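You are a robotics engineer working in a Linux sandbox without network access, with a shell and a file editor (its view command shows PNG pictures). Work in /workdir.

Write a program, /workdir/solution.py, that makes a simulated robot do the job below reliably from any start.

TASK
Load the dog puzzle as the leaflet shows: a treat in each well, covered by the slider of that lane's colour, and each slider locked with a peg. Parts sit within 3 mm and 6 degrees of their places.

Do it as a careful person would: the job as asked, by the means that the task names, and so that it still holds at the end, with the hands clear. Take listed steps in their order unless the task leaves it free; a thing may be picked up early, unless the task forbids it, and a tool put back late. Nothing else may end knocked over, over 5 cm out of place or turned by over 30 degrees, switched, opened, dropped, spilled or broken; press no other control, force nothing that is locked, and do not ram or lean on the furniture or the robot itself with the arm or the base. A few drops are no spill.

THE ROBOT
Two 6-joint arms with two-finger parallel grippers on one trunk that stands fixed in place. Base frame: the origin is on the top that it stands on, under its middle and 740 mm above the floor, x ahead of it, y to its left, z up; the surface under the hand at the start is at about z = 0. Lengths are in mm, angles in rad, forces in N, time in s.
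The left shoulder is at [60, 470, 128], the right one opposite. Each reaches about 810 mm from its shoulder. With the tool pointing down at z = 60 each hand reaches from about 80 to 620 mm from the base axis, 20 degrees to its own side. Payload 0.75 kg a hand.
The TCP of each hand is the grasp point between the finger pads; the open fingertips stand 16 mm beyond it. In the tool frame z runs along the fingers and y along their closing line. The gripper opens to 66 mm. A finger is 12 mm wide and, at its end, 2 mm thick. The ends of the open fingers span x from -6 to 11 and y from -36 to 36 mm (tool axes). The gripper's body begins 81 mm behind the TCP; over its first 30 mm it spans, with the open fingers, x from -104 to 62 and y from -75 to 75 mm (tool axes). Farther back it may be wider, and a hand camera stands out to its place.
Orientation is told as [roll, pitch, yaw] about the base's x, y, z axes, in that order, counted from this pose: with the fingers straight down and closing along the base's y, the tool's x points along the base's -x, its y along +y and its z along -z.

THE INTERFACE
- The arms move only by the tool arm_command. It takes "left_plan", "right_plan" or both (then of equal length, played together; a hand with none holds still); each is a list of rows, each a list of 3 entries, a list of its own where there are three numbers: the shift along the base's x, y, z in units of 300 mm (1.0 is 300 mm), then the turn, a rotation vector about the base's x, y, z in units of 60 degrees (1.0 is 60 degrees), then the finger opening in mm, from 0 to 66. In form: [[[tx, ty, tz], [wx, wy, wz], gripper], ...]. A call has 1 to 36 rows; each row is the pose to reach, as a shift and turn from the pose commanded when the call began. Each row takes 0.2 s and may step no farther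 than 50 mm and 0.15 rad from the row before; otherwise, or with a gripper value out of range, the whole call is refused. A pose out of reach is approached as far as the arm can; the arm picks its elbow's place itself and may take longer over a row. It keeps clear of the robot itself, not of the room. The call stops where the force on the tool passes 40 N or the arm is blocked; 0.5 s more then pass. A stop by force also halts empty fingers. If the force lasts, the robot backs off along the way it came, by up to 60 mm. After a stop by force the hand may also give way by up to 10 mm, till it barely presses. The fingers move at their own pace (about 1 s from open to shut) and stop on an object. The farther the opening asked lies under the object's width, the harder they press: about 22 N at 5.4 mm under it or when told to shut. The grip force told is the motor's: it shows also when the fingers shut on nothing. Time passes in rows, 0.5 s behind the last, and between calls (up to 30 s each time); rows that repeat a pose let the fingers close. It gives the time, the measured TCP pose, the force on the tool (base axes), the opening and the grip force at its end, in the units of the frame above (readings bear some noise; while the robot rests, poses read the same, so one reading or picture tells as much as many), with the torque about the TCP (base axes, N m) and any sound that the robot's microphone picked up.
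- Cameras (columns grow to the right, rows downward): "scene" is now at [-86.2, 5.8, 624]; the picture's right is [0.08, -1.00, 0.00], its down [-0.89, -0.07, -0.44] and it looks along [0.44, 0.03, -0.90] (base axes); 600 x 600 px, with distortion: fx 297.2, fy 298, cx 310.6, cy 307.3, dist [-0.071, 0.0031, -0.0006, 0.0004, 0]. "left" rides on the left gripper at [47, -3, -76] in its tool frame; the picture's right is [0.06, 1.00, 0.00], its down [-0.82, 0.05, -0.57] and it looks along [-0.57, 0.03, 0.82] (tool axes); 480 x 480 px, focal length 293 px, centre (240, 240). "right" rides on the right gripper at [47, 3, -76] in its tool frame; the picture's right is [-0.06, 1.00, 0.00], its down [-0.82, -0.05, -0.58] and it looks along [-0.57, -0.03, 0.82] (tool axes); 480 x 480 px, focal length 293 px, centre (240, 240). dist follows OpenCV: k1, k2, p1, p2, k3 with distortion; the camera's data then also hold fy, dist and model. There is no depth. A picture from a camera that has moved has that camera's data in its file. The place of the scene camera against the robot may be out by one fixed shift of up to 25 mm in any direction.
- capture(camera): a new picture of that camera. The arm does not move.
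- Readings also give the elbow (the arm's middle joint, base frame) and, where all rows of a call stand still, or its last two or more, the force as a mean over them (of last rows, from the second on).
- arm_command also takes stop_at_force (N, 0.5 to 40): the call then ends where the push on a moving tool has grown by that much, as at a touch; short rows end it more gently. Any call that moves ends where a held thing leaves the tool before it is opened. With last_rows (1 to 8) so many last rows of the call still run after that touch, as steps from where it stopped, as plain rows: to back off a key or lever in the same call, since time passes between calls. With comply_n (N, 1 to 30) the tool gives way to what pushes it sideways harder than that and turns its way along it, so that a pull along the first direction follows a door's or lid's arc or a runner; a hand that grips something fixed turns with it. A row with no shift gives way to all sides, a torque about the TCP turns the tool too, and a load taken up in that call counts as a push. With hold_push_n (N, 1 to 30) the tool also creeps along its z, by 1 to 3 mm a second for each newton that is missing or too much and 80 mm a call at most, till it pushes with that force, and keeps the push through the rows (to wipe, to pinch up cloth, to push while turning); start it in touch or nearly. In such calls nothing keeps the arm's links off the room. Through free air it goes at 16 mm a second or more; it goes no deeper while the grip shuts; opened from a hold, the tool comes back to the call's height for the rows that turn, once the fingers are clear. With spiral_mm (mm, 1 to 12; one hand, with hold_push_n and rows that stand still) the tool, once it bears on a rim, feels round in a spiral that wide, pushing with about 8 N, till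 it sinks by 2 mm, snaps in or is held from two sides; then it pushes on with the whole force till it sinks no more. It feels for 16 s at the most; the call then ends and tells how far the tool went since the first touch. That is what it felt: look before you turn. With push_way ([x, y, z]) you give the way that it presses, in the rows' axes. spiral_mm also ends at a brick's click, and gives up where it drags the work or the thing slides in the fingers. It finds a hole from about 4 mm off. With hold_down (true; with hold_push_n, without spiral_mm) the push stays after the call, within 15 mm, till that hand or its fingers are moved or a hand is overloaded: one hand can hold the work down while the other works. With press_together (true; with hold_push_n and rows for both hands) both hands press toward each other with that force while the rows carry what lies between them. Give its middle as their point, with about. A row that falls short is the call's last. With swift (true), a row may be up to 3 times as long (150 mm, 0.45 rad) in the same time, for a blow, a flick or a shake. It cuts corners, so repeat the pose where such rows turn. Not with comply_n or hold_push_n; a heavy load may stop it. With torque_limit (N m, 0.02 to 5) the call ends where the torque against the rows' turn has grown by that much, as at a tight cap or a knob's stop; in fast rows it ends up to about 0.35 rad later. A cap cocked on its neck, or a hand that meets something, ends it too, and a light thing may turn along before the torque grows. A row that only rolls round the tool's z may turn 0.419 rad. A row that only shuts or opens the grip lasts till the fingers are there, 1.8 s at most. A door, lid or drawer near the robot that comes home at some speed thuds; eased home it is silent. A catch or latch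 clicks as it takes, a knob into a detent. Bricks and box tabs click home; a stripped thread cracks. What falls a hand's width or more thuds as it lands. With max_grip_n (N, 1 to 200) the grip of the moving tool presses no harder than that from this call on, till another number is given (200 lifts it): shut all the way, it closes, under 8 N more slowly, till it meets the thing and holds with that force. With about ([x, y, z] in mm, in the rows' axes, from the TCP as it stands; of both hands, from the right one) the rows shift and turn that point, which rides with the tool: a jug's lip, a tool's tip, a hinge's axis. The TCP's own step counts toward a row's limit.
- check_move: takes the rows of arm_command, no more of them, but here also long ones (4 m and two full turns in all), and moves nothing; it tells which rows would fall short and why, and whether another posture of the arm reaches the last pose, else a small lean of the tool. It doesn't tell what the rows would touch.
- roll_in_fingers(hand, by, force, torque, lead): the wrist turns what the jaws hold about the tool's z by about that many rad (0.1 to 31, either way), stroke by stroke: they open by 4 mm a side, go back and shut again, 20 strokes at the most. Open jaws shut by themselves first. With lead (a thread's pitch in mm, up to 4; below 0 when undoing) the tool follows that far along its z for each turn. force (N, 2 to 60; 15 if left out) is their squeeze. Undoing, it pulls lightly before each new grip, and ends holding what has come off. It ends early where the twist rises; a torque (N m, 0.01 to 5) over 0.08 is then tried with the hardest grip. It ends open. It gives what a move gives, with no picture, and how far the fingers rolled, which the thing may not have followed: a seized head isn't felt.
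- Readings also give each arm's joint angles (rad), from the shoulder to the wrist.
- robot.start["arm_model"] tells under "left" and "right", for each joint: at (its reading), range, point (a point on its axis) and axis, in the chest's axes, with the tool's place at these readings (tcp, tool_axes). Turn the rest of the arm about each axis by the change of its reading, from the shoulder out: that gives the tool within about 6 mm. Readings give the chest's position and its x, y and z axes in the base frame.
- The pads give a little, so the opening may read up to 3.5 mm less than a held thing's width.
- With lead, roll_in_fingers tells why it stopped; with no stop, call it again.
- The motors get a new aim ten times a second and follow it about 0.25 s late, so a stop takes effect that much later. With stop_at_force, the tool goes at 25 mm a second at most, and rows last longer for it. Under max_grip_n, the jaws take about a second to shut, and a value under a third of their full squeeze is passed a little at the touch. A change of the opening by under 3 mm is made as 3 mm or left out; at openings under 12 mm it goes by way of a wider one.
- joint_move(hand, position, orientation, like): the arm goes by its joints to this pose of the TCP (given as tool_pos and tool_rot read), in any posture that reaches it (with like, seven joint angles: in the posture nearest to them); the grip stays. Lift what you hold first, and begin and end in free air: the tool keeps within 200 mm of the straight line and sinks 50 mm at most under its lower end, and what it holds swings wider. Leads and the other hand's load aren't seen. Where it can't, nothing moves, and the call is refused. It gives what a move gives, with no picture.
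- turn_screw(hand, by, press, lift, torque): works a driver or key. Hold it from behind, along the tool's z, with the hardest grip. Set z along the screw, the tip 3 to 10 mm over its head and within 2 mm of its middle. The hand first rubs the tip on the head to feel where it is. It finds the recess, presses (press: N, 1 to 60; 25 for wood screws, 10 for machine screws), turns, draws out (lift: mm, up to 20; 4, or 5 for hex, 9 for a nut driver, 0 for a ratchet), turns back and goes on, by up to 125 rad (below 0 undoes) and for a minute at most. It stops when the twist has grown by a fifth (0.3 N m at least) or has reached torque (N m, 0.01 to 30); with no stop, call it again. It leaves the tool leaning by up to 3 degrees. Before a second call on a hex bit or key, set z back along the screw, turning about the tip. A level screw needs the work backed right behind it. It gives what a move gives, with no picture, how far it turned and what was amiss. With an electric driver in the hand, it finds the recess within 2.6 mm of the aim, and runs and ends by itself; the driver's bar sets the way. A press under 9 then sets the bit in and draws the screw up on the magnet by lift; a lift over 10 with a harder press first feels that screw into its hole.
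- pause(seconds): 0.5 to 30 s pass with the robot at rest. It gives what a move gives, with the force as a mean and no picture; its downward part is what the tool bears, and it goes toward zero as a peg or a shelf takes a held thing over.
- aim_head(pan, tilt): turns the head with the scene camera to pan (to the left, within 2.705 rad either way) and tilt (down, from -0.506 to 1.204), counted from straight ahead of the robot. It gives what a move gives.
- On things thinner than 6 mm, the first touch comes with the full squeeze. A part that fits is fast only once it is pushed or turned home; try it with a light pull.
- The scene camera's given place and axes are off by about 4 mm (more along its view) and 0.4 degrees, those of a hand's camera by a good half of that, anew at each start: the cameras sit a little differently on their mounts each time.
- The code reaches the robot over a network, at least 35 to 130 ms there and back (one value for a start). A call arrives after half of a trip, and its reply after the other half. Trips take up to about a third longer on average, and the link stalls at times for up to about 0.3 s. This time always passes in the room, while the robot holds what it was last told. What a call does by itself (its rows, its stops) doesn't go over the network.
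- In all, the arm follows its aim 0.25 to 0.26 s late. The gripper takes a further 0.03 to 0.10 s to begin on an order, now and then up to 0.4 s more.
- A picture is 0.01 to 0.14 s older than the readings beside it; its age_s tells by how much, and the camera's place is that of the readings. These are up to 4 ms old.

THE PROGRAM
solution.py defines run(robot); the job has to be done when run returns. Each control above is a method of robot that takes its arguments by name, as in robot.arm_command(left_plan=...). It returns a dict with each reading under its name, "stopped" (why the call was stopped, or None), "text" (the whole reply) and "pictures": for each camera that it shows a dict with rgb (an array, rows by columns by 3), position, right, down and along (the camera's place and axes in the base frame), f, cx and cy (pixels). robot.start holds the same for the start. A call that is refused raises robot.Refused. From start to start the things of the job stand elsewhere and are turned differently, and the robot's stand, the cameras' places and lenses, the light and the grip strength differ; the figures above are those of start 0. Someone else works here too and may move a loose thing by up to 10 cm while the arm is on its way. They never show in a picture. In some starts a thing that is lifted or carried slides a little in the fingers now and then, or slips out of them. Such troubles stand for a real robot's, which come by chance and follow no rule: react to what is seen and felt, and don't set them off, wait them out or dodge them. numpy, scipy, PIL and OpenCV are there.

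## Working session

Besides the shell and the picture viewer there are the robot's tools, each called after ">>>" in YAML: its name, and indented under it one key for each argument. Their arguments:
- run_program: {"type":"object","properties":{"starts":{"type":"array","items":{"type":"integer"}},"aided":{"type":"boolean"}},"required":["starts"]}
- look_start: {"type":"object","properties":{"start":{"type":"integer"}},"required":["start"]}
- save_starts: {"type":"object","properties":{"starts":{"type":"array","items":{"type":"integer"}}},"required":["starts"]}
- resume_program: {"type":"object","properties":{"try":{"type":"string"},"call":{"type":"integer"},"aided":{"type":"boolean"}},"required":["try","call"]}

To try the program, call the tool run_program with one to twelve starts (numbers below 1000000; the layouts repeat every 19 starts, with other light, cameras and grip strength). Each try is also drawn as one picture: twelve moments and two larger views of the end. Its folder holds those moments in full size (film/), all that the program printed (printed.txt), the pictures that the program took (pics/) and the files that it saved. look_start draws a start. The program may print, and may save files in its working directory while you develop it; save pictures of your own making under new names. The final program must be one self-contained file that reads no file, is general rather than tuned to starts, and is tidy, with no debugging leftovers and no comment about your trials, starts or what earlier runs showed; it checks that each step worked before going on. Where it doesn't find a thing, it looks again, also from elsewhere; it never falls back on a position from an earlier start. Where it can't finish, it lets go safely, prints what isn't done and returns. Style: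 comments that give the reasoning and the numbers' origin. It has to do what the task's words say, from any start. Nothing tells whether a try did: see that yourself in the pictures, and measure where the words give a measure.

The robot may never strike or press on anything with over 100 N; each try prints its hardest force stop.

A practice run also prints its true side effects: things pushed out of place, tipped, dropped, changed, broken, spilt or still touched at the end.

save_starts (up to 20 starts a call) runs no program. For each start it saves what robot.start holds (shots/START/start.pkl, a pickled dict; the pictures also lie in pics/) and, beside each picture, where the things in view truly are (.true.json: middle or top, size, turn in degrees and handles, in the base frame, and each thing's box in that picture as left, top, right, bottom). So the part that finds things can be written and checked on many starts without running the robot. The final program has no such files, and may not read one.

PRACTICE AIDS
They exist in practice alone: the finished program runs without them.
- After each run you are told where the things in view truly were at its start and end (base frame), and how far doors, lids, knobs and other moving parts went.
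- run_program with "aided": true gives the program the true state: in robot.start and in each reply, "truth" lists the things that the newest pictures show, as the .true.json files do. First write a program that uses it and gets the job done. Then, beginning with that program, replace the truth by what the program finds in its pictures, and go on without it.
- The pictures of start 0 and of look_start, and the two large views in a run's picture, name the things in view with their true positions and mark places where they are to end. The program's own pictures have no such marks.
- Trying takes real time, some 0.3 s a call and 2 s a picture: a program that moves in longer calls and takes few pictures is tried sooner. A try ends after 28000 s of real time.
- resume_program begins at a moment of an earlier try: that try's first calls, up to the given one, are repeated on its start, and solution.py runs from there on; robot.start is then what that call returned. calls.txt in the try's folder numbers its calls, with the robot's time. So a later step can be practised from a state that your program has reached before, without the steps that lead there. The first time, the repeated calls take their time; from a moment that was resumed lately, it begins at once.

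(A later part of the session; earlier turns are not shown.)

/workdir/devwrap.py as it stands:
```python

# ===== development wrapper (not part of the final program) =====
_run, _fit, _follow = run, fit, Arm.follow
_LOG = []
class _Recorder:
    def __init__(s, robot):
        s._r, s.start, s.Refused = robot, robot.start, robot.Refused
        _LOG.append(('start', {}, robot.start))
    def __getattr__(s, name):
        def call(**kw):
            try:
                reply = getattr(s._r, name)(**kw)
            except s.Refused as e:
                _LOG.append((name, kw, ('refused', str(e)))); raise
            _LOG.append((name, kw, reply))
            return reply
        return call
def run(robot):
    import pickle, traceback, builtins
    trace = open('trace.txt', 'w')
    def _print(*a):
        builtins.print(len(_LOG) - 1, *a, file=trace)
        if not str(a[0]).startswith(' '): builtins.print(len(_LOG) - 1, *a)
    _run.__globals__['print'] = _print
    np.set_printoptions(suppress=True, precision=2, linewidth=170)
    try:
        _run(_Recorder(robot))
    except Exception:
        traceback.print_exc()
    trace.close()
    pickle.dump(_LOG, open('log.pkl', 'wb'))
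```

```bash
cd /workdir && ls && wc -l src/*.py && cat build.sh && cat src/a_geometry.py src/b_vision.py
```

```text
__pycache__
an1.pkl
an1.py
an2.py
an3.py
an4.py
an5.py
an6.py
ba.pkl
ba1.py
ba2.py
ba3.py
build.sh
cache
devlib.py
devwrap.py
ed.py
heldstat.py
mont.py
moves010.pkl
mv.py
pick_pics.py
pics
plot.py
reach.py
replay.py
runs
score.py
shares.py
shares2.py
shots
solution.py
src
start0
t1.py
t10.py
t11.py
t12.py
t13.py
t14.py
t15.py
t16.py
t17.py
t2.py
t3.py
t4.py
t5.py
t6.py
t7.py
t8.py
t9.py
tr.py
v
vdev.py
  127 src/a_geometry.py
  344 src/b_vision.py
  131 src/c_find.py
  174 src/d_arm.py
   63 src/e_calibration.py
  112 src/f_plan.py
  341 src/g_job.py
 1292 total
#!/bin/sh
cd /workdir
cat src/*.py > solution.py
[ "$1" = final ] || cat devwrap.py >> solution.py
python3 -c "import ast;ast.parse(open('solution.py').read())" && wc -l solution.py
"""Load the dog puzzle as its leaflet shows: treats, then sliders, then pegs.

The parts fit with about 1 mm of play, while the arms' readings are off by
millimetres and degrees.  So everything is measured with the hand cameras, by
fitting the outline of a known shape to the picture.  The board doubles as the
calibration target for the joints' zero errors.

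Lengths are in mm, angles in rad.  A pose is a 4 x 4 matrix, in the base frame
unless its name or comment says otherwise.
"""
import collections
import copy
import itertools

import cv2
import numpy as np
from scipy.optimize import least_squares
from scipy.spatial.transform import Rotation

# --------------------------------------------------------------------------
# The things, as measured in close pictures
# --------------------------------------------------------------------------
# Board frame: origin under its middle, x across the lanes from red to blue,
# y along the lanes from the paw prints to the wells.
BOARD_X, BOARD_Y = 125.0, 80.0              # half sizes
LANES = {"red": -78.0, "yellow": 0.0, "blue": 78.0}
FLOOR_Z, RAIL_Z, LIP_Z = 34.3, 41.5, 48.0   # lane floor, rails between lanes, lips
LANE_HALF, LIP_GAP = 29.1, 20.9             # half widths of a lane and between its lips
FRONT_Y, LIP_Y, BACK_Y = -72.0, 10.1, 66.1  # lane's near end, start of the lips, far end
WELL_Y, WELL_R, WELL_Z = 37.1, 16.8, 12.0   # WELL_Z is its bottom
HOLE_Y, HOLE_R, HOLE_Z = 0.1, 7.05, 12.0
# A paw print is five ellipses: x, y, half axes.
PAW = [(0, -52.2, 11.0, 9.0), (6.26, -31.2, 4.8, 6.5), (-6.26, -31.2, 4.8, 6.5),
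       (16.37, -40.4, 4.4, 5.6), (-16.37, -40.4, 4.4, 5.6)]

# Each part's frame has its origin in the middle of its underside.
TREAT_SIZE, DISH_Z = 17.0, 4.0              # a cube; it rests this high in the dish
DISC_R, DISC_H, KNOB_R, SLIDER_H = 27.9, 6.0, 9.0, 33.0
SHAFT_R, BALL_R, BALL_X, BALL_Z = 6.95, 7.95, 6.0, 64.0    # the peg: a shaft under two balls
BLOCK_X, BLOCK_Y, BLOCK_H = 95.0, 25.0, 22.0             # the pegs' stand: half sizes, height
BLOCK_SLOTS, BLOCK_PEG_Z = (-65.0, 0.0, 65.0), 5.0
# The leaflet leans back from its foot, where its origin is: depth, half width, height.
LEAFLET_X, LEAFLET_Y, LEAFLET_H = 135.0, 210.0, 265.0

FINGERTIP = 16.0                            # beyond the TCP
TOOL_DOWN = np.diag([-1.0, 1.0, -1.0])      # the tool's axes at zero roll, pitch and yaw
UP = np.array([0.0, 0.0, 1.0])
deg = np.radians


# --------------------------------------------------------------------------
# Poses
# --------------------------------------------------------------------------
def rot_y(a):
    c, s = np.cos(a), np.sin(a)
    return np.array([[c, 0, s], [0, 1, 0], [-s, 0, c]])


def rot_z(a):
    c, s = np.cos(a), np.sin(a)
    return np.array([[c, -s, 0], [s, c, 0], [0, 0, 1]])


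def rot(vector):
    return Rotation.from_rotvec(vector).as_matrix()


def rot_vector(matrix):
    return Rotation.from_matrix(matrix).as_rotvec()


def frame(place=(0, 0, 0), axes=np.eye(3)):
    pose = np.eye(4)
    pose[:3, :3], pose[:3, 3] = axes, place
    return pose


def upright(x, y, z, yaw=0.0):
    return frame((x, y, z), rot_z(yaw))


def inverse(pose):
    return frame(-pose[:3, :3].T @ pose[:3, 3], pose[:3, :3].T)


def at(pose, points):
    """Points given in the pose's frame, in the frame that the pose is given in."""
    return np.asarray(points, float) @ pose[:3, :3].T + pose[:3, 3]


def raised(pose, height):
    return frame((0, 0, height)) @ pose


def yaw_of(pose):
    return np.arctan2(pose[1, 0], pose[0, 0])


def tilt_of(pose):
    return np.arccos(np.clip(pose[2, 2], -1, 1))


def gap(pose, other):
    """Level distance between the origins of two poses."""
    return np.linalg.norm((pose - other)[:2, 3])


def wrap(angle, period=2 * np.pi):
    return (angle + period / 2) % period - period / 2


def unit(vectors):
    return vectors / np.maximum(np.linalg.norm(vectors, axis=-1, keepdims=True), 1e-12)


def between(first, second, share):
    turn = rot_vector(second[:3, :3] @ first[:3, :3].T)
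    return frame(first[:3, 3] + share * (second - first)[:3, 3], rot(share * turn) @ first[:3, :3])


def steps_between(first, second, length, angle):
    """How many steps of at most this length and angle lead from one pose to the other."""
    turn = np.linalg.norm(rot_vector(second[:3, :3] @ first[:3, :3].T))
    shift = np.linalg.norm((second - first)[:3, 3])
    return max(1, int(np.ceil(max(shift / length, turn / angle))))


# --------------------------------------------------------------------------
# Pictures
# --------------------------------------------------------------------------
# Colours are compared as logarithms, so that shadows and exposure drop out.
# These weights on log (R, G, B) fall when a line leaves the named surface.
CONTRAST = {name: np.array(weights, float) for name, weights in {
    "red": (0.8, -0.5, -0.3), "yellow": (0.4, 0.4, -0.8), "blue": (-0.6, -0.1, 0.7),
    "wood": (1.6, -1.2, -0.4), "dark": (-0.33, -0.33, -0.33), "light": (0.4, 0.4, 0.4),
    "bone": (0.0, 0.0, 0.9), "liver": (0.7, -1.0, -0.15), "finger": (-0.1, -0.8, -0.1)}.items()}
TABLE_CHROMA = np.array([-0.17, -0.22])     # log R/G and log B/G of the green top


def sample(image, pixels):
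    """Bilinear values of an image at an (n, m, 2) array of pixels."""
    pixels = pixels.astype(np.float32)
    return cv2.remap(image, pixels[..., 0], pixels[..., 1], cv2.INTER_LINEAR,
                     borderMode=cv2.BORDER_REPLICATE)


def hull_of(pixels):
    return cv2.convexHull(np.clip(pixels, -5000, 5000).astype(np.float32), returnPoints=False)[:, 0]


def camera_pose(picture):
    axes = np.column_stack([picture["right"], picture["down"], picture["along"]])
    return frame(picture["position"], Rotation.from_matrix(axes).as_matrix())


class View:
    """A picture with the pose of its camera and a mask of what blocks the sight."""

    def __init__(self, picture, pose):
        self.rgb = cv2.GaussianBlur(np.asarray(picture["rgb"], np.float32), (0, 0), 0.7)
        self.log = np.log(self.rgb + 10)    # the 10 keeps the grain of black pixels small
        self.pose = pose
        self.focal = np.array([picture["f"], picture.get("fy", picture["f"])])
        self.centre = np.array([picture["cx"], picture["cy"]]) - 0.5
        self.dist = np.asarray(picture.get("dist", np.zeros(5)), float)
        self.blocked = np.zeros(self.rgb.shape[:2], np.uint8)

    def unblocked(self):
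        view = copy.copy(self)
        view.blocked = np.zeros_like(self.blocked)
        return view

    def project(self, points):
        local = (np.asarray(points, float) - self.pose[:3, 3]) @ self.pose[:3, :3]
        xy = np.clip(local[..., :2] / np.maximum(local[..., 2:], 1.0), -2, 2)
        x, y = xy[..., 0], xy[..., 1]
        k1, k2, p1, p2, k3 = self.dist
        rr = x * x + y * y
        radial = 1 + rr * (k1 + rr * (k2 + rr * k3))
        bent = np.stack([x * radial + 2 * p1 * x * y + p2 * (rr + 2 * x * x),
                         y * radial + p1 * (rr + 2 * y * y) + 2 * p2 * x * y], -1)
        return bent * self.focal + self.centre

    def covered(self, bodies, pose, margin):
        """Mask of the pixels that these convex bodies cover, and a margin round them."""
        mask = np.zeros_like(self.blocked)
        for body in bodies:
            pixels = self.project(at(pose, body))
            cv2.fillConvexPoly(mask, np.rint(pixels[hull_of(pixels)]).astype(np.int32), 1)
        return cv2.dilate(mask, np.ones((2 * margin + 1,) * 2, np.uint8))

    def shows(self, pixels, mask=None):
        mask = self.blocked if mask is None else mask | self.blocked
        size = np.array(mask.shape[::-1])
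        index = np.clip(np.rint(pixels).astype(int), 0, size - 1)
        inside = np.all((pixels > 3) & (pixels < size - 4), axis=-1)
        return inside & (mask[index[..., 1], index[..., 0]] == 0)


# --------------------------------------------------------------------------
# Shapes.  outline(view, pose) gives points on the visible edges (base frame),
# the edges' outward normals in the picture and the contrast to be expected.
# --------------------------------------------------------------------------
def ring(radius, z):
    angles = np.arange(48) * 2 * np.pi / 48
    return np.column_stack([radius * np.cos(angles), radius * np.sin(angles), np.full(48, z)])


def ball(middle, radius):
    return np.vstack([ring(radius * np.cos(a), radius * np.sin(a))
                      for a in np.linspace(-1.5, 1.5, 17)]) + middle


def rod(radius, low, high, bevel):
    return np.vstack([ring(radius - bevel, low), ring(radius, low + bevel),
                      ring(radius, high - bevel), ring(radius - bevel, high)])


class Solid:
    """A part of one colour, made of convex bodies (clouds of surface points)."""

    def __init__(self, colour, bodies, lit_below=np.inf):
        self.colour, self.bodies, self.lit_below = colour, bodies, lit_below

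    def outline(self, view, pose):
        clouds = [at(pose, body) for body in self.bodies]
        images = [view.project(cloud) for cloud in clouds]
        hulls = [hull_of(image) for image in images]
        points, normals = [], []
        for k, (cloud, image, hull) in enumerate(zip(clouds, images, hulls)):
            loop = np.r_[hull, hull[0]]
            sides = np.diff(image[loop], axis=0)
            way = np.r_[0, np.cumsum(np.linalg.norm(sides, axis=1))]
            marks = np.linspace(0, way[-1], int(np.clip(way[-1] / 3, 16, 140)), endpoint=False)
            side = np.searchsorted(way, marks, side="right") - 1
            here = np.column_stack([np.interp(marks, way, cloud[loop, i]) for i in range(3)])
            pixels = view.project(here)
            normal = unit(sides[side][:, ::-1] * [1, -1])
            normal *= np.sign(np.sum(normal * (pixels - image.mean(0)), axis=1))[:, None]
            free = at(inverse(pose), here)[:, 2] < self.lit_below
            for j in set(range(len(hulls))) - {k}:
                polygon = images[j][hulls[j]].astype(np.float32)
                free &= [cv2.pointPolygonTest(polygon, tuple(p), True) < -1.5 for p in pixels]
            points.append(here[free])
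            normals.append(normal[free])
        points = np.vstack(points)
        return points, np.vstack(normals), np.tile(CONTRAST[self.colour], (len(points), 1))


class Edges:
    """A shape given by sample points on its sharp edges."""

    def __init__(self):
        self.rows = []

    def line(self, start, end, outward, contrast, count, drop=0.0):
        """Where the face under the edge is in sight, its foot, `drop` lower, is the edge seen."""
        start, end = np.array(start, float), np.array(end, float)
        for share in np.linspace(0.12, 0.88, count):
            self.rows.append(np.r_[start + share * (end - start), unit(end - start), outward,
                                   CONTRAST[contrast], drop])

    def ellipse(self, x, y, z, a, b, contrast, count):
        for angle in np.arange(count) * 2 * np.pi / count:
            c, s = np.cos(angle), np.sin(angle)
            self.rows.append(np.r_[x + a * c, y + b * s, z, unit(np.array([-a * s, b * c, 0])),
                                   c, s, 0, CONTRAST[contrast], 0])

    def in_sight(self, points, eye):
        return np.ones(len(points), bool)

    def outline(self, view, pose):
        points, tangents, outward, contrast, drop = np.split(np.array(self.rows), [3, 6, 9, 12], axis=1)
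        eye = at(inverse(pose), view.pose[:3, 3])
        facing = np.sum((eye - points) * outward, axis=1, keepdims=True) > 0
        points = points - facing * drop * UP
        pixels = view.project(at(pose, points))
        along = view.project(at(pose, points + 0.1 * tangents)) - pixels
        away = view.project(at(pose, points + 0.1 * outward)) - pixels
        normals = unit(along[:, ::-1] * [1, -1])
        normals *= np.sign(np.sum(normals * away, axis=1))[:, None]
        seen = self.in_sight(points, eye)
        return at(pose, points[seen]), normals[seen], contrast[seen]


class Board(Edges):
    def __init__(self):
        super().__init__()
        lip = LIP_Z - RAIL_Z
        for colour, x in LANES.items():
            for dx, y, a, b in PAW:
                self.ellipse(x + dx, y, FLOOR_Z, a, b, colour, 8 if dx else 14)
            self.ellipse(x, HOLE_Y, FLOOR_Z, HOLE_R, HOLE_R, "dark", 16)
            self.ellipse(x, WELL_Y, FLOOR_Z, WELL_R, WELL_R, "dark", 20)
            self.line((x - LANE_HALF, FRONT_Y, RAIL_Z), (x + LANE_HALF, FRONT_Y, RAIL_Z), (0, 1, 0), "light", 7)
            for s in (-1, 1):
                rail, edge = x + s * LANE_HALF, x + s * LIP_GAP
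                end = x + s * 39 if s * x <= 0 else s * BOARD_X     # to the lip's middle or the board's end
                self.line((rail, FRONT_Y, RAIL_Z), (rail, LIP_Y - 6, RAIL_Z), (-s, 0, 0), "light", 9)
                self.line((edge, LIP_Y, LIP_Z), (edge, BACK_Y, LIP_Z), (-s, 0, 0), "dark", 7, lip)
                self.line((edge, LIP_Y, LIP_Z), (end, LIP_Y, LIP_Z), (0, -1, 0), "dark", 5, lip)
                self.line((edge, BACK_Y, LIP_Z), (end, BACK_Y, LIP_Z), (0, 1, 0), "dark", 5)
        for y, z in ((BOARD_Y, LIP_Z), (-BOARD_Y, RAIL_Z)):
            self.line((-BOARD_X - 30, y, z), (BOARD_X + 30, y, z), (0, np.sign(y), 0), "wood", 26, z)
        for s in (-1, 1):
            x = s * BOARD_X
            self.line((x, -BOARD_Y, RAIL_Z), (x, LIP_Y, RAIL_Z), (s, 0, 0), "wood", 10, RAIL_Z)
            self.line((x, LIP_Y, LIP_Z), (x, BOARD_Y, LIP_Z), (s, 0, 0), "wood", 8, LIP_Z)

    @staticmethod
    def height(points):
        """Height of the board's top over these places (board frame); 0 beside it."""
        x, y = points[..., 0], points[..., 1]
        across = np.min([np.abs(x - lane) for lane in LANES.values()], axis=0)
        top = np.where((across > LANE_HALF) | (y < FRONT_Y), RAIL_Z, FLOOR_Z)
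        top = np.where(np.hypot(across, y - WELL_Y) < WELL_R, WELL_Z, top)
        top = np.where((y > BACK_Y) | ((y > LIP_Y) & (across > LIP_GAP)), LIP_Z, top)
        return np.where((np.abs(x) < BOARD_X) & (np.abs(y) < BOARD_Y), top, 0.0)

    def in_sight(self, points, eye):
        rays = (eye - points) / np.maximum(eye[2] - points[:, 2:], 1.0)
        on_the_way = points + np.arange(2.0, LIP_Z - WELL_Z, 2.0)[:, None, None] * rays
        return np.all(on_the_way[..., 2] > self.height(on_the_way) - 0.5, axis=0)


def finger_corners(side, opening):
    """Corners of one finger's outline as its camera sees it, in the tool frame:
    the tip's far and near corner, and points up the far and the near edge."""
    y = opening / 2
    return np.array([(-1.3, y, FINGERTIP), (9.0, y, FINGERTIP),
                     (-18.1, y + 4.6, -30.0), (14.2, y + 11.5, -10.0)]) * [1, side, 1]


class Fingers(Edges):
    def __init__(self, opening):
        super().__init__()
        self.bodies = []
        for side in (-1, 1):
            far, near, up_far, up_near = finger_corners(side, opening)
            self.line(far, up_far, (0, -side, 0), "finger", 20)
            self.line(far, near, (0, -side, 0), "finger", 8)
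            self.line(near, up_near, (0.3, 0, 1), "finger", 20)
            # Above its pointed end the finger widens into a carriage that fills that side.
            top, elbow = far + 1.7 * (up_far - far), near + 1.9 * (up_near - near)
            wide = [0, side * 80.0, 0]
            self.bodies += [np.array([far, near, elbow, top]), np.array([elbow, top, top + wide, elbow + wide])]


class TreatTop(Edges):
    """In a well, a treat's sides are as black as the bottom; only its top face shows."""

    def __init__(self):
        super().__init__()
        half, z = TREAT_SIZE / 2 - 0.7, TREAT_SIZE - 1     # halfway round its rounded edges
        for turn in map(rot_z, np.arange(4) * np.pi / 2):
            self.line(turn @ (half, -half, z), turn @ (half, half, z), turn[:, 0], "light", 9)


def box(half_x, half_y, low, high):
    return np.array(list(itertools.product((-half_x, half_x), (-half_y, half_y), (low, high))))


BOARD = Board()
BOARD_BODY, BLOCK_BODY = box(BOARD_X, BOARD_Y, 0, LIP_Z), box(BLOCK_X, BLOCK_Y, 0, BLOCK_H)
LEAFLET_BODY = np.array([(x, y, z) for x, z in ((0, 0), (LEAFLET_X, 0), (LEAFLET_X, LEAFLET_H))
                         for y in (-LEAFLET_Y, LEAFLET_Y)])
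CORNER = 3.3                                # rounding of the treat's edges
TREAT = Solid("liver", [np.vstack([
    ball(np.array(signs) * (TREAT_SIZE / 2 - CORNER) + UP * TREAT_SIZE / 2, CORNER)[::3]
    for signs in itertools.product((-1, 1), repeat=3)])])
SLIDERS = {colour: Solid(colour, [rod(DISC_R, 0, DISC_H, 1.0), rod(KNOB_R - 1, DISC_H, SLIDER_H - 3, 0),
                                  rod(KNOB_R, SLIDER_H - 6, SLIDER_H, 1.0)]) for colour in LANES}
PEG = Solid("bone", [ball((-BALL_X, 0, BALL_Z), BALL_R), ball((BALL_X, 0, BALL_Z), BALL_R),
                     rod(SHAFT_R, 0, BALL_Z, 2.2)])
HELD_PEG = Solid("bone", PEG.bodies, lit_below=BALL_Z - 4)     # its head is in the fingers' shadow


class Seated:
    """A part of which only so much shows as the board, or the pegs' stand, leaves in sight."""

    def __init__(self, shape, board, sunk_to=0.0):
        self.shape, self.to_board, self.sunk_to = shape, inverse(board), sunk_to

    def outline(self, view, pose):
        points, normals, contrast = self.shape.outline(view, pose)
        seen = BOARD.in_sight(at(self.to_board, points), at(self.to_board, view.pose[:3, 3]))
        seen &= points[:, 2] > self.sunk_to - 2
        return points[seen], normals[seen], contrast[seen]


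# --------------------------------------------------------------------------
# Fitting a shape to a picture
# --------------------------------------------------------------------------
EDGE_STEP, EDGE_FULL = 0.1, 0.35            # falls of log colour: the least that counts, and a clear one
EDGE_SIGMA = 0.8                            # px; wider than the scatter, as neighbours err alike


def best_shift(view, pixels, normals, contrast, reach):
    """The shift in the picture, up to `reach` px, that lays the outline on most edges."""
    pick = np.unique(np.linspace(0, len(pixels) - 1, 240).astype(int))
    pixels, normals, contrast = pixels[pick], normals[pick], contrast[pick]
    steps = np.arange(-(reach // 2), reach // 2 + 1) * 2.0
    shifts = np.array(list(itertools.product(steps, steps)))
    moved = pixels + shifts[:, None]
    fall = sample(view.log, moved - 2.5 * normals) - sample(view.log, moved + 2.5 * normals)
    score = np.clip(np.sum(fall * contrast, axis=2), -EDGE_FULL / 2, EDGE_FULL).sum(axis=1)
    return shifts[np.argmax(score)]


def find_edges(view, pixels, normals, contrast, reach):
    """For each outline point: how far along its normal the edge lies, and whether there is one."""
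    offsets = np.arange(-reach - 3, reach + 3.1, 0.5)
    line = pixels[:, None] + normals[:, None] * offsets[:, None]
    level = np.sum(sample(view.log, line) * contrast[:, None], axis=2)
    fall = (level[:, :-6] - level[:, 6:])[:, 3:-3]
    nearness = np.exp(-0.5 * (offsets[6:-6] / reach) ** 2)
    index = np.argmax(fall * nearness, axis=1)
    rows = np.arange(len(pixels))
    found = fall[rows, index] > EDGE_STEP
    # The logarithm draws an edge toward its darker side, so its exact place is
    # taken from the plain colours: the middle of their change across it.
    colours = sample(view.rgb, line)[rows[:, None], index[:, None] + np.arange(13)]
    change = np.diff(colours, axis=1)
    slope = np.maximum(np.sum(change * (colours[:, -2] - colours[:, 1])[:, None], axis=2), 0)
    weight = np.maximum(slope - 0.4 * slope.max(axis=1, keepdims=True), 0) + 1e-9
    fine = weight @ (np.arange(12) * 0.5 - 2.75) / weight.sum(axis=1)
    return offsets[index + 6] + fine, found


def fit(view, shape, guess, sigma, search=0, axes=np.eye(3), mask=None, pivot=(0, 0, 0)):
    """The pose near `guess` at which the shape's outline lies on the picture's edges.

    sigma tells how far the guess may be off: three shifts along and three turns
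    about `axes`, the turns about `pivot` (shape's frame).  search is how many px
    the outline may be off.  Gives the pose and the share of the visible outline
    that found its edge, which is 0 where too little is in sight.
    """
    middle, sigma = at(guess, pivot), np.array(sigma, float)

    def moved(twist):
        turn = rot(axes @ twist[3:])
        return frame(middle + axes @ twist[:3] - turn @ middle, turn) @ guess

    twist, share = np.zeros(6), 0.0
    for reach in (6, 5, 4, 3, 2, 2):
        pose = moved(twist)
        points, normals, contrast = shape.outline(view, pose)
        pixels = view.project(points)
        seen = view.shows(pixels, mask)
        if seen.sum() < 12:
            return guess, 0.0
        points, normals, contrast, pixels = points[seen], normals[seen], contrast[seen], pixels[seen]
        shift = best_shift(view, pixels, normals, contrast, search) if search else np.zeros(2)
        search = 0
        offsets, found = find_edges(view, pixels + shift, normals, contrast, reach)
        offsets += normals @ shift
        local = at(inverse(pose), points)
        slopes = np.column_stack([
            np.sum((view.project(at(moved(twist + step), local)) - pixels) * normals, axis=1) / 1e-3
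            for step in np.diag(sigma) * 1e-3])
        step, left = np.zeros(6), offsets - normals @ shift
        for _ in range(5):                  # least squares that lets outliers go (Cauchy weights)
            weight = found / (1 + (left / (reach / 3)) ** 2) / EDGE_SIGMA ** 2
            step = np.linalg.solve((slopes.T * weight) @ slopes + np.eye(6),
                                   (slopes.T * weight) @ offsets - twist / sigma)
            left = offsets - slopes @ step
        twist = twist + step * sigma
        share = np.mean(found & (np.abs(left) < 1.0))
    return moved(twist), share
```

```bash
cd /workdir && cat src/c_find.py src/d_arm.py
```

```text
# --------------------------------------------------------------------------
# Finding things from afar: the picture is laid flat on a level plane, where
# sizes are in mm, and searched with templates of the things' colours.
# --------------------------------------------------------------------------
CELL = 3.0
MAP_X, MAP_Y = np.meshgrid(np.arange(-90, 700, CELL), np.arange(-660, 661, CELL), indexing="ij")


def ramp(values, low, high):
    return np.clip((values - low) / (high - low), 0, 1)


def flat_map(view, z):
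    """How much each cell of the plane at height z looks like each material (0 to 1)."""
    pixels = view.project(np.dstack([MAP_X, MAP_Y, np.full_like(MAP_X, z)]))
    red, green, blue = cv2.split(sample(view.log, pixels))
    seen = view.shows(pixels)
    u, v = red - green, blue - green
    table = seen & (u < -0.03) & (v < -0.03) & (green > 3.8)
    level = 4.7
    if table.sum() > 500:                   # the top's known green takes out the camera's colour cast
        u = u - np.median(u[table]) + TABLE_CHROMA[0]
        v = v - np.median(v[table]) + TABLE_CHROMA[1]
        level = np.median(green[table])
    # Typical (u, v): wood (0.28, -0.4), treat (0.43, -0.4), red (1.2, -0.15),
    # yellow (0.27, -1.4), blue (-0.6, 0.6), white (0.03, -0.1).
    looks = {"red": ramp(u, 0.6, 0.9), "yellow": ramp(-v, 0.7, 1.0) * ramp(u, -0.15, 0) * ramp(-u, -0.7, -0.5),
             "blue": ramp(v - u, 0.35, 0.7), "warm": ramp(u, 0.08, 0.2),
             "white": ramp(red - level, -0.1, 0.2) * ramp(-np.hypot(u - 0.04, v + 0.1), -0.26, -0.16)}
    looks["top"] = ramp(-u, 0.04, 0.09) * ramp(-v, -0.05, 0.02)
    looks["wood"] = looks["warm"] * ramp(-v, 0.18, 0.28) * (1 - looks["red"]) * (1 - looks["yellow"])
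    looks["liver"] = ramp(u, 0.15, 0.32) * ramp(-u, -0.85, -0.65) * ramp(level - green, -0.1, 0.25) * (1 - looks["yellow"])
    return {name: (look * seen).astype(np.float32) for name, look in looks.items()}


def template(size, yaw, region):
    """A filter that averages over region(x, y), for a thing turned by yaw."""
    steps = np.arange(-int(size / CELL), int(size / CELL) + 1) * CELL
    x, y = np.meshgrid(steps, steps, indexing="ij")
    c, s = np.cos(yaw), np.sin(yaw)
    inside = region(c * x + s * y, c * y - s * x).astype(np.float32)
    return inside / inside.sum()


def oblong(half_x, half_y, rim=12.0):
    """Regions for template(): a rectangle, and a rim round it."""
    def beyond(x, y):
        return np.maximum(np.abs(x) - half_x, np.abs(y) - half_y)
    return (lambda x, y: beyond(x, y) < 0), (lambda x, y: np.abs(beyond(x, y) - 4 - rim / 2) < rim / 2)


def circle(radius, inner, outer):
    return (lambda x, y: np.hypot(x, y) < radius), (lambda x, y: (np.hypot(x, y) > inner) & (np.hypot(x, y) < outer))


def match(look, size, yaw, regions):
    """Mean of a look over the first region less its mean over the second, at every cell."""
    weights = template(size, yaw, regions[0]) - template(size, yaw, regions[1])
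    return cv2.filter2D(look, -1, weights, borderType=cv2.BORDER_CONSTANT)


def peaks(scores, yaws, z, least, spacing):
    """Poses at the local maxima of a stack of score maps (one for each yaw), best first."""
    best, found = np.max(scores, axis=0), []
    while best.max() > least and len(found) < 8:
        cell = np.unravel_index(np.argmax(best), best.shape)
        x, y = MAP_X[cell], MAP_Y[cell]
        found.append(upright(x, y, z, yaws[np.argmax([score[cell] for score in scores])]))
        best = np.where(np.hypot(MAP_X - x, MAP_Y - y) < spacing, 0, best)
    return found


def spot_board(view):
    """The board: a wooden oblong, which way round its outline fits better."""
    looks = flat_map(view, FLOOR_Z)
    body = np.maximum(looks["warm"], looks["blue"])
    yaws = deg(np.arange(0, 180, 4))
    scores = [match(body, 185, yaw, oblong(BOARD_X, BOARD_Y)) for yaw in yaws]
    for guess in peaks(scores, yaws, 0.0, 0.4, 100)[:3]:
        pose, share = max((fit(view, BOARD, guess @ upright(0, 0, 0, half), (10, 10, 15, 0.01, 0.01, 0.06), 8)
                           for half in (0, np.pi)), key=lambda found: found[1])
        if share > 0.5:
            return [pose]
    return []


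def spot_sliders(view, colour):
    """A disc of that colour; a paw print has under a third of its area."""
    score = match(flat_map(view, DISC_H)[colour], 50, 0, circle(DISC_R - 3, DISC_R + 7, DISC_R + 17))
    return peaks([score], [0.0], 0.0, 0.5, 60)


def spot_treats(view):
    """Small brown spots that stand free; those with the white dish round them come first."""
    looks = flat_map(view, DISH_Z + TREAT_SIZE / 2)
    spot, around = (template(30, 0, region) for region in circle(8, 19, 27))
    score = cv2.filter2D(looks["liver"], -1, spot) - 3 * cv2.filter2D(looks["liver"], -1, around)
    return peaks([score * (1 + cv2.filter2D(looks["white"], -1, around))], [0.0], DISH_Z, 0.5, 25)


def spot_block(view):
    """The pegs' stand: a narrow wooden oblong; the pegs show as white on it."""
    wood = flat_map(view, 0.7 * BLOCK_H)["wood"]
    yaws = deg(np.arange(0, 180, 4))
    scores = [match(wood, 125, yaw, oblong(BLOCK_X, BLOCK_Y + 3)) for yaw in yaws]
    return peaks(scores, yaws, 0.0, 0.45, 80)


def spot_leaflet(view):
    """The leaflet's foot: a white strip with the bare top before it and at its ends."""
    white = flat_map(view, 0.0)["white"] * (MAP_X > 150)    # nearer, the pale floor shows past the top's edge
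    yaws = deg(np.arange(-30, 31, 3))
    regions = (lambda x, y: (np.abs(x - 12) < 12) & (np.abs(y) < LEAFLET_Y),
               lambda x, y: (np.abs(x + 3) < 27) & (np.abs(y) < LEAFLET_Y + 40) & ((x < -4) | (np.abs(y) > LEAFLET_Y + 10)))
    return peaks([match(white, 260, yaw, regions) for yaw in yaws], yaws, 0.0, 0.35, 400)[:1]


def spot_pegs(view, block):
    """The stand's slots, the whitest first.  The pegs' heads lie across the stand."""
    white = cv2.filter2D(flat_map(view, BALL_Z)["white"], -1, template(12, 0, lambda x, y: np.hypot(x, y) < 10))
    slots = [block @ upright(x, 0, BLOCK_PEG_Z, np.pi / 2) for x in BLOCK_SLOTS]
    return sorted(slots, key=lambda slot: -white[np.hypot(MAP_X - slot[0, 3], MAP_Y - slot[1, 3]) < 12].max())


def bare_places(view, radius):
    """Places (x, y) round which the picture shows nothing but the green top."""
    disc = template(radius, 0, lambda x, y: np.hypot(x, y) < radius)
    bare = cv2.filter2D(flat_map(view, 0.0)["top"], -1, disc, borderType=cv2.BORDER_CONSTANT) > 0.96
    return np.column_stack([MAP_X[bare], MAP_Y[bare]])


# --------------------------------------------------------------------------
# The arms.  Joints: waist, shoulder, elbow, forearm roll, wrist pitch, tool roll.
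# --------------------------------------------------------------------------
UPPER_ARM, FOREARM, HAND = np.array([59.55, 0.0, 300.0]), 300.0, 199.7     # links, from arm_model
REACH = 595.0           # shoulder to wrist; the arm is stretched at 606
ROLL_LIMIT = 2.85       # the tool roll's range is 3.05; its zero may be off by 0.15
# A joint comes to rest short of its command: by its friction against the way it
# came, and by its sag under the arm's weight.  Both were measured by small moves
# to and fro.  The sag is in rad for each mm of level lever to the TCP.
FRICTION = np.array([2.0, 12.5, 7.0, 2.5, 4.0, 2.5]) / 1000
SAG = np.array([0.0, 21.0, 13.0, 6.0, 6.0, 0.0]) / 1000 / 500
OPEN = 66.0
PARK_X, PARK_Z = 280.0, 240.0               # before its shoulder an arm hides nothing on the top


class Setback(Exception):
    """A step did not work out; the hands are to withdraw before it is tried afresh."""


class Arm:
    """One arm with its camera.  Its methods take and give true poses of the tool."""

    def __init__(self, robot, side):
        self.robot, self.side = robot, side
        start = robot.start
        self.shoulder = np.add(start["chest position"], start["arm_model"][side]["point"][1])
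        self.zero_errors = np.zeros(6)      # true joint angles less the read ones
        self.extra_lag = np.zeros(6)        # what FRICTION and SAG leave unexplained; learnt on the way
        self.order = OPEN                   # the opening last asked for
        self.read(start)
        self.told_mount = inverse(self.forward(self.joints)) @ camera_pose(start["pictures"][side])
        self.mount = self.told_mount        # the camera's pose in the tool frame
        # Rows count from the last command, which the robot never tells: it has to be tracked.
        self.command = self.joints + 0.6 * self.sag(self.joints)

    def forward(self, joints):
        upper = rot_z(joints[0]) @ rot_y(joints[1])
        fore = upper @ rot_y(joints[2])
        tool = fore @ rot_z(joints[3]) @ rot_y(joints[4]) @ rot_z(joints[5])
        return frame(self.shoulder + upper @ UPPER_ARM + FOREARM * fore[:, 2] + HAND * tool[:, 2], tool)

    def wrist(self, pose):
        return pose[:3, 3] - HAND * pose[:3, 2] - self.shoulder

    def backward(self, pose):
        """Joint angles for a pose, with the elbow up."""
        wrist = self.wrist(pose)
        span, upper, knee = np.linalg.norm(wrist), np.linalg.norm(UPPER_ARM), np.arctan2(*UPPER_ARM[::2])
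        bend = np.arccos(np.clip((span ** 2 - upper ** 2 - FOREARM ** 2) / (2 * upper * FOREARM), -1, 1))
        waist = np.arctan2(wrist[1], wrist[0])
        slope = np.arccos(wrist[2] / span) - np.arctan2(FOREARM * np.sin(bend), upper + FOREARM * np.cos(bend))
        rest = (rot_z(waist) @ rot_y(slope + bend)).T @ pose[:3, :3]
        return np.array([waist, slope - knee, bend + knee, np.arctan2(rest[1, 2], rest[0, 2]),
                         np.arccos(rest[2, 2]), np.arctan2(rest[2, 1], -rest[2, 0])])

    def sag(self, joints):
        heights = np.array([self.forward(joints + step)[2, 3] for step in np.eye(6) * 1e-4])
        return SAG * (heights - self.forward(joints)[2, 3]) / 1e-4

    def reaches(self, pose):
        return 190 < np.linalg.norm(self.wrist(pose)) <= REACH and abs(self.backward(pose)[5]) < ROLL_LIMIT

    def leant_into_reach(self, pose, pivot=None):
        """The pose, tipped about the TCP or the pivot just so far that the arm is long enough."""
        pivot = pose[:3, 3] if pivot is None else pivot
        tip = rot(deg(1) * unit(np.cross(self.wrist(pose), UP)))
        for _ in range(50):
            if np.linalg.norm(self.wrist(pose)) <= REACH:
                break
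            pose = frame(pivot - tip @ pivot, tip) @ pose
        return pose

    def hanging(self, place, roll=0.0):
        """Fingers down at this place; at no roll the camera is on the shoulder's side."""
        x, y, _ = np.subtract(place, self.shoulder)
        return frame(place, rot_z(np.arctan2(y, x) + roll) @ TOOL_DOWN)

    @property
    def pose(self):
        return self.forward(self.joints + self.zero_errors)

    def read(self, reply):
        axes = Rotation.from_euler("xyz", reply[self.side + "_tool_rot"]).as_matrix() @ TOOL_DOWN
        self.joints = self.backward(frame(reply[self.side + "_tool_pos"], axes))
        self.opening = reply[self.side + "_grip_width"]

    def look(self):
        picture = self.robot.capture(camera=self.side)["pictures"][self.side]
        self.joints = self.backward(camera_pose(picture) @ inverse(self.told_mount))
        view = View(picture, self.pose @ self.mount)
        view.blocked = view.covered(Fingers(self.opening).bodies, self.pose, 3)
        return view

    def send(self, commands, **limits):
        """Play commands (joint angles), one row each."""
        origin = self.forward(self.command)
        rows = [[((pose - origin)[:3, 3] / 300).tolist(),
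                 (rot_vector(pose[:3, :3] @ origin[:3, :3].T) / deg(60)).tolist(), float(self.order)]
                for pose in map(self.forward, commands)]
        reply = self.robot.arm_command(**{self.side + "_plan": rows}, **limits)
        self.read(reply)
        self.command = commands[-1]
        astray = np.linalg.norm((self.forward(self.command) - self.forward(self.joints))[:3, 3]) > 45
        if reply["stopped"] or astray:      # the robot has then set its command to where the tool is
            self.command = self.joints
            raise Setback(f"the {self.side} arm was stopped: {reply['stopped'] or 'it fell short'}")

    def follow(self, path):
        """Go through these poses, commanding each joint ahead by the lag that it will have."""
        last, commands = self.joints, []
        lag = self.command - self.joints - self.sag(self.joints) - self.extra_lag
        drag = np.clip(lag / FRICTION, -1, 1)
        for pose in path:
            wanted = self.backward(pose) - self.zero_errors
            drag = np.clip(drag + (wanted - last) / 0.0005, -1, 1)
            command = wanted + self.sag(wanted) + self.extra_lag + FRICTION * drag
            before = commands[-1] if commands else self.command
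            count = steps_between(self.forward(before), self.forward(command), 46.0, 0.135)   # a row's limits
            commands += list(np.linspace(before, command, count + 1)[1:])
            last = wanted
        # A call of 14 rows turns by under 2 rad, where rotation vectors still differ about as turns do.
        for first in range(0, len(commands), 14):
            self.send(commands[first:first + 14])
        return last - self.joints

    def move(self, goal, step=35.0):
        """Go straight to the goal.  The turn follows the joints, so it never winds past their ends."""
        start = self.pose
        first, last = self.backward(start), self.backward(goal)
        count = max(steps_between(start, goal, step, 0.1), int(np.ceil(np.abs(last - first).max() / 0.1)))
        path = [frame(start[:3, 3] + share * (goal - start)[:3, 3],
                      self.forward(first + share * (last - first))[:3, :3])
                for share in np.arange(1, count) / count]
        return self.follow([self.leant_into_reach(pose) for pose in path] + [goal])

    def settle(self, goal, tolerance, point=(0, 0, 0), step=35.0):
        """Go to the goal through free air and correct until the point (tool frame) is within tolerance.

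        Every stop scatters by about 0.8 mm, so a tighter tolerance takes a few tries.
        Height counts a third, as it never has to be as exact.
        """
        learnt = self.extra_lag
        for _ in range(8):
            missing = self.move(goal, step)
            error = np.linalg.norm((at(self.pose, point) - at(goal, point)) * (1, 1, 1 / 3))
            if error < tolerance:
                break
            self.extra_lag = np.clip(self.extra_lag + 0.4 * missing, learnt - 0.012, learnt + 0.012)
        else:                               # something is in the way, which is no lag to be kept
            self.extra_lag = learnt

    def travel(self, goal, height):
        """Go to the goal by way of this height of the TCP, over all that stands on the top."""
        start = self.pose
        if start[2, 3] < height - 8:
            self.move(self.leant_into_reach(raised(start, height - start[2, 3])))
        if goal[2, 3] < height - 8:
            self.settle(self.leant_into_reach(raised(goal, height - goal[2, 3])), 6.0)
        self.settle(self.leant_into_reach(goal), 3.0)

    def rise(self, height):
        self.move(self.leant_into_reach(raised(self.pose, height)), step=10)

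    def grip(self, opening, force=200.0):
        self.order = opening
        self.send([self.command] * 3, max_grip_n=force)

    def park(self):
        goal = self.hanging((PARK_X, self.shoulder[1], PARK_Z))
        if gap(self.pose, goal) > 30:
            self.move(self.leant_into_reach(raised(self.pose, max(170 - self.pose[2, 3], 0))))
            self.move(goal)
```

```bash
cd /workdir && cat src/e_calibration.py src/f_plan.py
```

```text
# --------------------------------------------------------------------------
# Calibration
# --------------------------------------------------------------------------
BOARD_MARKS = np.array([(x, y, FLOOR_Z) for x in LANES.values() for y in (-50.0, 0.0, 50.0)])


def measure_mount(arm, view):
    """The camera sits some mm off its told place; the fingers in its picture show how far.

    Gives the camera's pose in the tool frame, and how clear the fingers' outline was.
    """
    fingers = Fingers(arm.opening)
    pose, share = max((fit(view.unblocked(), fingers, frame(back * view.pose[:3, 2]) @ arm.pose,
                           (4, 4, 4, 1e-4, 1e-4, 0.01), 24, view.pose[:3, :3], pivot=arm.mount[:3, 3])
                       for back in np.arange(-10, 11, 2.5)), key=lambda found: found[1])
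    return inverse(pose) @ view.pose, share


def agreed_mount(mounts):
    """The measure that most others bear out: with one edge in shadow, a single one can be far off."""
    def support(found):
        return found[1] + sum(share for mount, share in mounts if np.linalg.norm((mount - found[0])[:3, 3]) < 1)
    return max(mounts, key=support)[0]


def sight_board_roughly(view, guess, slack):
    """The board, where the camera may point `slack` rad off its reading."""
    eye, axis = view.pose[:3, 3], view.pose[:3, 2]
    fits = []
    for twist in np.arange(-2, 3) * slack * 0.6:
        turn = rot(twist * axis)
        fits.append(fit(view, BOARD, frame(eye - turn @ eye, turn) @ guess, (15, 15, 15) + (slack,) * 3,
                        int(12 + 330 * slack), pivot=at(inverse(guess), eye)))
    pose = max(fits, key=lambda found: found[1])[0]
    pose, share = fit(view, BOARD, pose, (10, 10, 10, 0.05, 0.05, 0.05))
    if share < 0.5:
        raise Setback("the board is not where it was")
    return pose


def solve_zero_errors(arms, sightings, board):
    """The joints' zero errors, and the board's pose, on which all sightings of the board agree.

    A sighting is an arm, its read joint angles and the board's pose in its camera's frame.
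    """
    # Spread of the unknowns: zero errors as the wrists' 2 to 6 degrees suggest; the
    # board's x, y and yaw as far as the scene camera may be out; it lies on z = 0.
    spread = np.array([0.015, 0.015, 0.015, 0.06, 0.06, 0.06] * len(arms) + [15, 15, 0.5, 0.01])

    def unpack(scaled):
        values = scaled * spread
        return dict(zip(arms, values[:-4].reshape(-1, 6))), upright(*(values[-4:] + (*board[:2, 3], 0, yaw_of(board))))

    def misfit(scaled):
        errors, pose = unpack(scaled)
        return np.concatenate([
            (at(arm.forward(joints + errors[arm]) @ arm.mount @ seen, BOARD_MARKS) - at(pose, BOARD_MARKS)).ravel()
            for arm, joints, seen in sightings])

    best = least_squares(lambda scaled: np.r_[misfit(scaled) / 1.5, scaled], np.zeros(len(spread))).x
    return (*unpack(best), np.sqrt(np.mean(misfit(best) ** 2)))


# --------------------------------------------------------------------------
# The parts, and how to hold them
# --------------------------------------------------------------------------
def turns(angles):
    return [upright(0, 0, 0, deg(angle)) for angle in angles]


class Part:
    """What there is to know about the part that goes into a lane."""

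    def __init__(self, lane):
        self.lane, self.x = lane, LANES[lane]
        self.name = f"{self.kind} in the {lane} lane"

    def fills(self, opening):
        """Whether fingers that stand this far apart have it between them; the pads give by up to 3.5 mm."""
        return self.width - 4.5 < opening < self.width + 3

    def holds(self):
        """Poses of the tool in the part's frame, each with its cost: a lean gains reach but spoils the view."""
        for sideways, ahead in self.leans:
            yield (frame(self.grip_point, rot(deg([sideways, ahead, 0])) @ TOOL_DOWN) @ frame(-np.array(self.pad)),
                   (np.hypot(1.5 * sideways, ahead) / 8) ** 2)


class Treat(Part):
    """Held by the very fingertips, as the fingers grow too thick for the well farther up."""
    kind, shape, held_shape, seated_shape = "treat", TREAT, TREAT, TreatTop()
    grip_point, pad, width, gape, force = (0, 0, 13.0), (3.0, 0, 11.0), TREAT_SIZE, 36.0, 4.5
    leans = [(0, ahead) for ahead in (0, -5, 5, -10, 10)]
    pick_turns, put_turns = turns((0, 90, 180, 270)), turns((0, 90, 180, 270))
    slack = (4, 4, 0.5, 0.003, 0.003, 0.2)  # how a standing one may differ from the first guess
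    slip = (2, 0.3, 1, 1e-4, 0.05, 1e-4)      # and a held one from where it was gripped
    clear = FLOOR_Z + 5                     # height of its underside while it is being aimed

    def __init__(self, lane):
        super().__init__(lane)
        # It is let go 9 mm over the bottom: any deeper, the opening fingers would wedge in the rim.
        self.stations = [upright(self.x, WELL_Y, z) for z in (WELL_Z + 9, WELL_Z)]


class Slider(Part):
    """Held by its knob with the fingers before and behind it, so that one can push it along the lane."""
    kind = "slider"
    grip_point, pad, width, gape, force = (0, 0, 27.0), (1.5, 0, 0.0), 2 * KNOB_R, 40.0, 200.0
    leans = [(0, ahead) for ahead in (0, -6, 6, -12, 12, -18, 18)]
    pick_turns = turns(range(0, 360, 15))
    put_turns = turns(half + skew for half in (0, 180) for skew in (0, -15, 15, -30, 30))
    slack = (4, 4, 0.5, 0.003, 0.003, 1e-4)
    slip = (2, 2, 2, 0.03, 0.03, 1e-4)
    clear = RAIL_Z + 5

    def __init__(self, lane):
        super().__init__(lane)
        self.shape = self.held_shape = self.seated_shape = SLIDERS[lane]
        # It goes in midway between the lane's near end and the lips, and is home at the far end.
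        self.stations = [upright(self.x, y, FLOOR_Z) for y in ((FRONT_Y + LIP_Y) / 2 + 4, BACK_Y - DISC_R)]


class Peg(Part):
    """Held across both balls of its head, which fixes its turn."""
    kind, shape, held_shape, seated_shape = "peg", PEG, HELD_PEG, PEG
    grip_point, pad, width, gape, force = (0, 0, BALL_Z), (1.5, 0, 4.0), 2 * BALL_R, 34.0, 200.0
    leans = list(itertools.product((0, -4, 4, -8, 8), (0, -5, 5, -10, 10, -15, 15)))
    pick_turns, put_turns = turns((0, 180)), turns((0, 180))
    slack = (4, 4, 0.5, 0.02, 0.02, 0.1)
    slip = (1, 0.3, 1, 0.01, 0.03, 1e-4)
    clear = FLOOR_Z + 4

    def __init__(self, lane):
        super().__init__(lane)
        self.stations = [upright(self.x, HOLE_Y, HOLE_Z)]


HOVER = 36.0            # over a grip: the fingertips are then clear of the part, and a peg is out of its hole
POLE_R = 45.0           # the head's pole stands at the base frame's origin
GRIPPER_BODY = box(83, 75, -111, -81) - (21, 0, 0)


def pose_cost(arm, pose, leaflet):
    """How awkward it is to work at this pose of the tool; inf where the arm cannot."""
    if not (arm.reaches(pose) and arm.reaches(raised(pose, HOVER))):
        return np.inf
    corners = at(pose, GRIPPER_BODY)
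    room = np.hypot(*corners[:, :2].T).min() - POLE_R
    if leaflet is not None:
        x, y, z = at(inverse(leaflet), corners).T
        room = min(room, np.maximum(z * LEAFLET_X / LEAFLET_H - x, np.abs(y) - LEAFLET_Y).min())
    return (arm.backward(pose)[5] / 2) ** 2 + (max(35 - room, 0) / 10) ** 2


def best_turn(arm, hold, poses, options, leaflet):
    """The cost and the best of the part's turns, for bringing it to all of these poses."""
    costs = [max(pose_cost(arm, pose @ turn @ hold, leaflet) for pose in poses) for turn in options]
    return min(costs), options[int(np.argmin(costs))]


Plan = collections.namedtuple("Plan", "cost arm hold pick_turn put_turn")


def plan_carry(arms, part, source, targets, put_turns, leaflet):
    """The cheapest way to take the part from the source to the targets without a new grip."""
    best = Plan(np.inf, None, None, None, None)
    for arm, (hold, cost) in itertools.product(arms, part.holds()):
        if cost < best.cost:
            pick_cost, pick_turn = best_turn(arm, hold, [source], part.pick_turns, leaflet)
            put_cost, put_turn = best_turn(arm, hold, targets, put_turns, leaflet)
            if cost + pick_cost + put_cost < best.cost:
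                best = Plan(cost + pick_cost + put_cost, arm, hold, pick_turn, put_turn)
    return best
```

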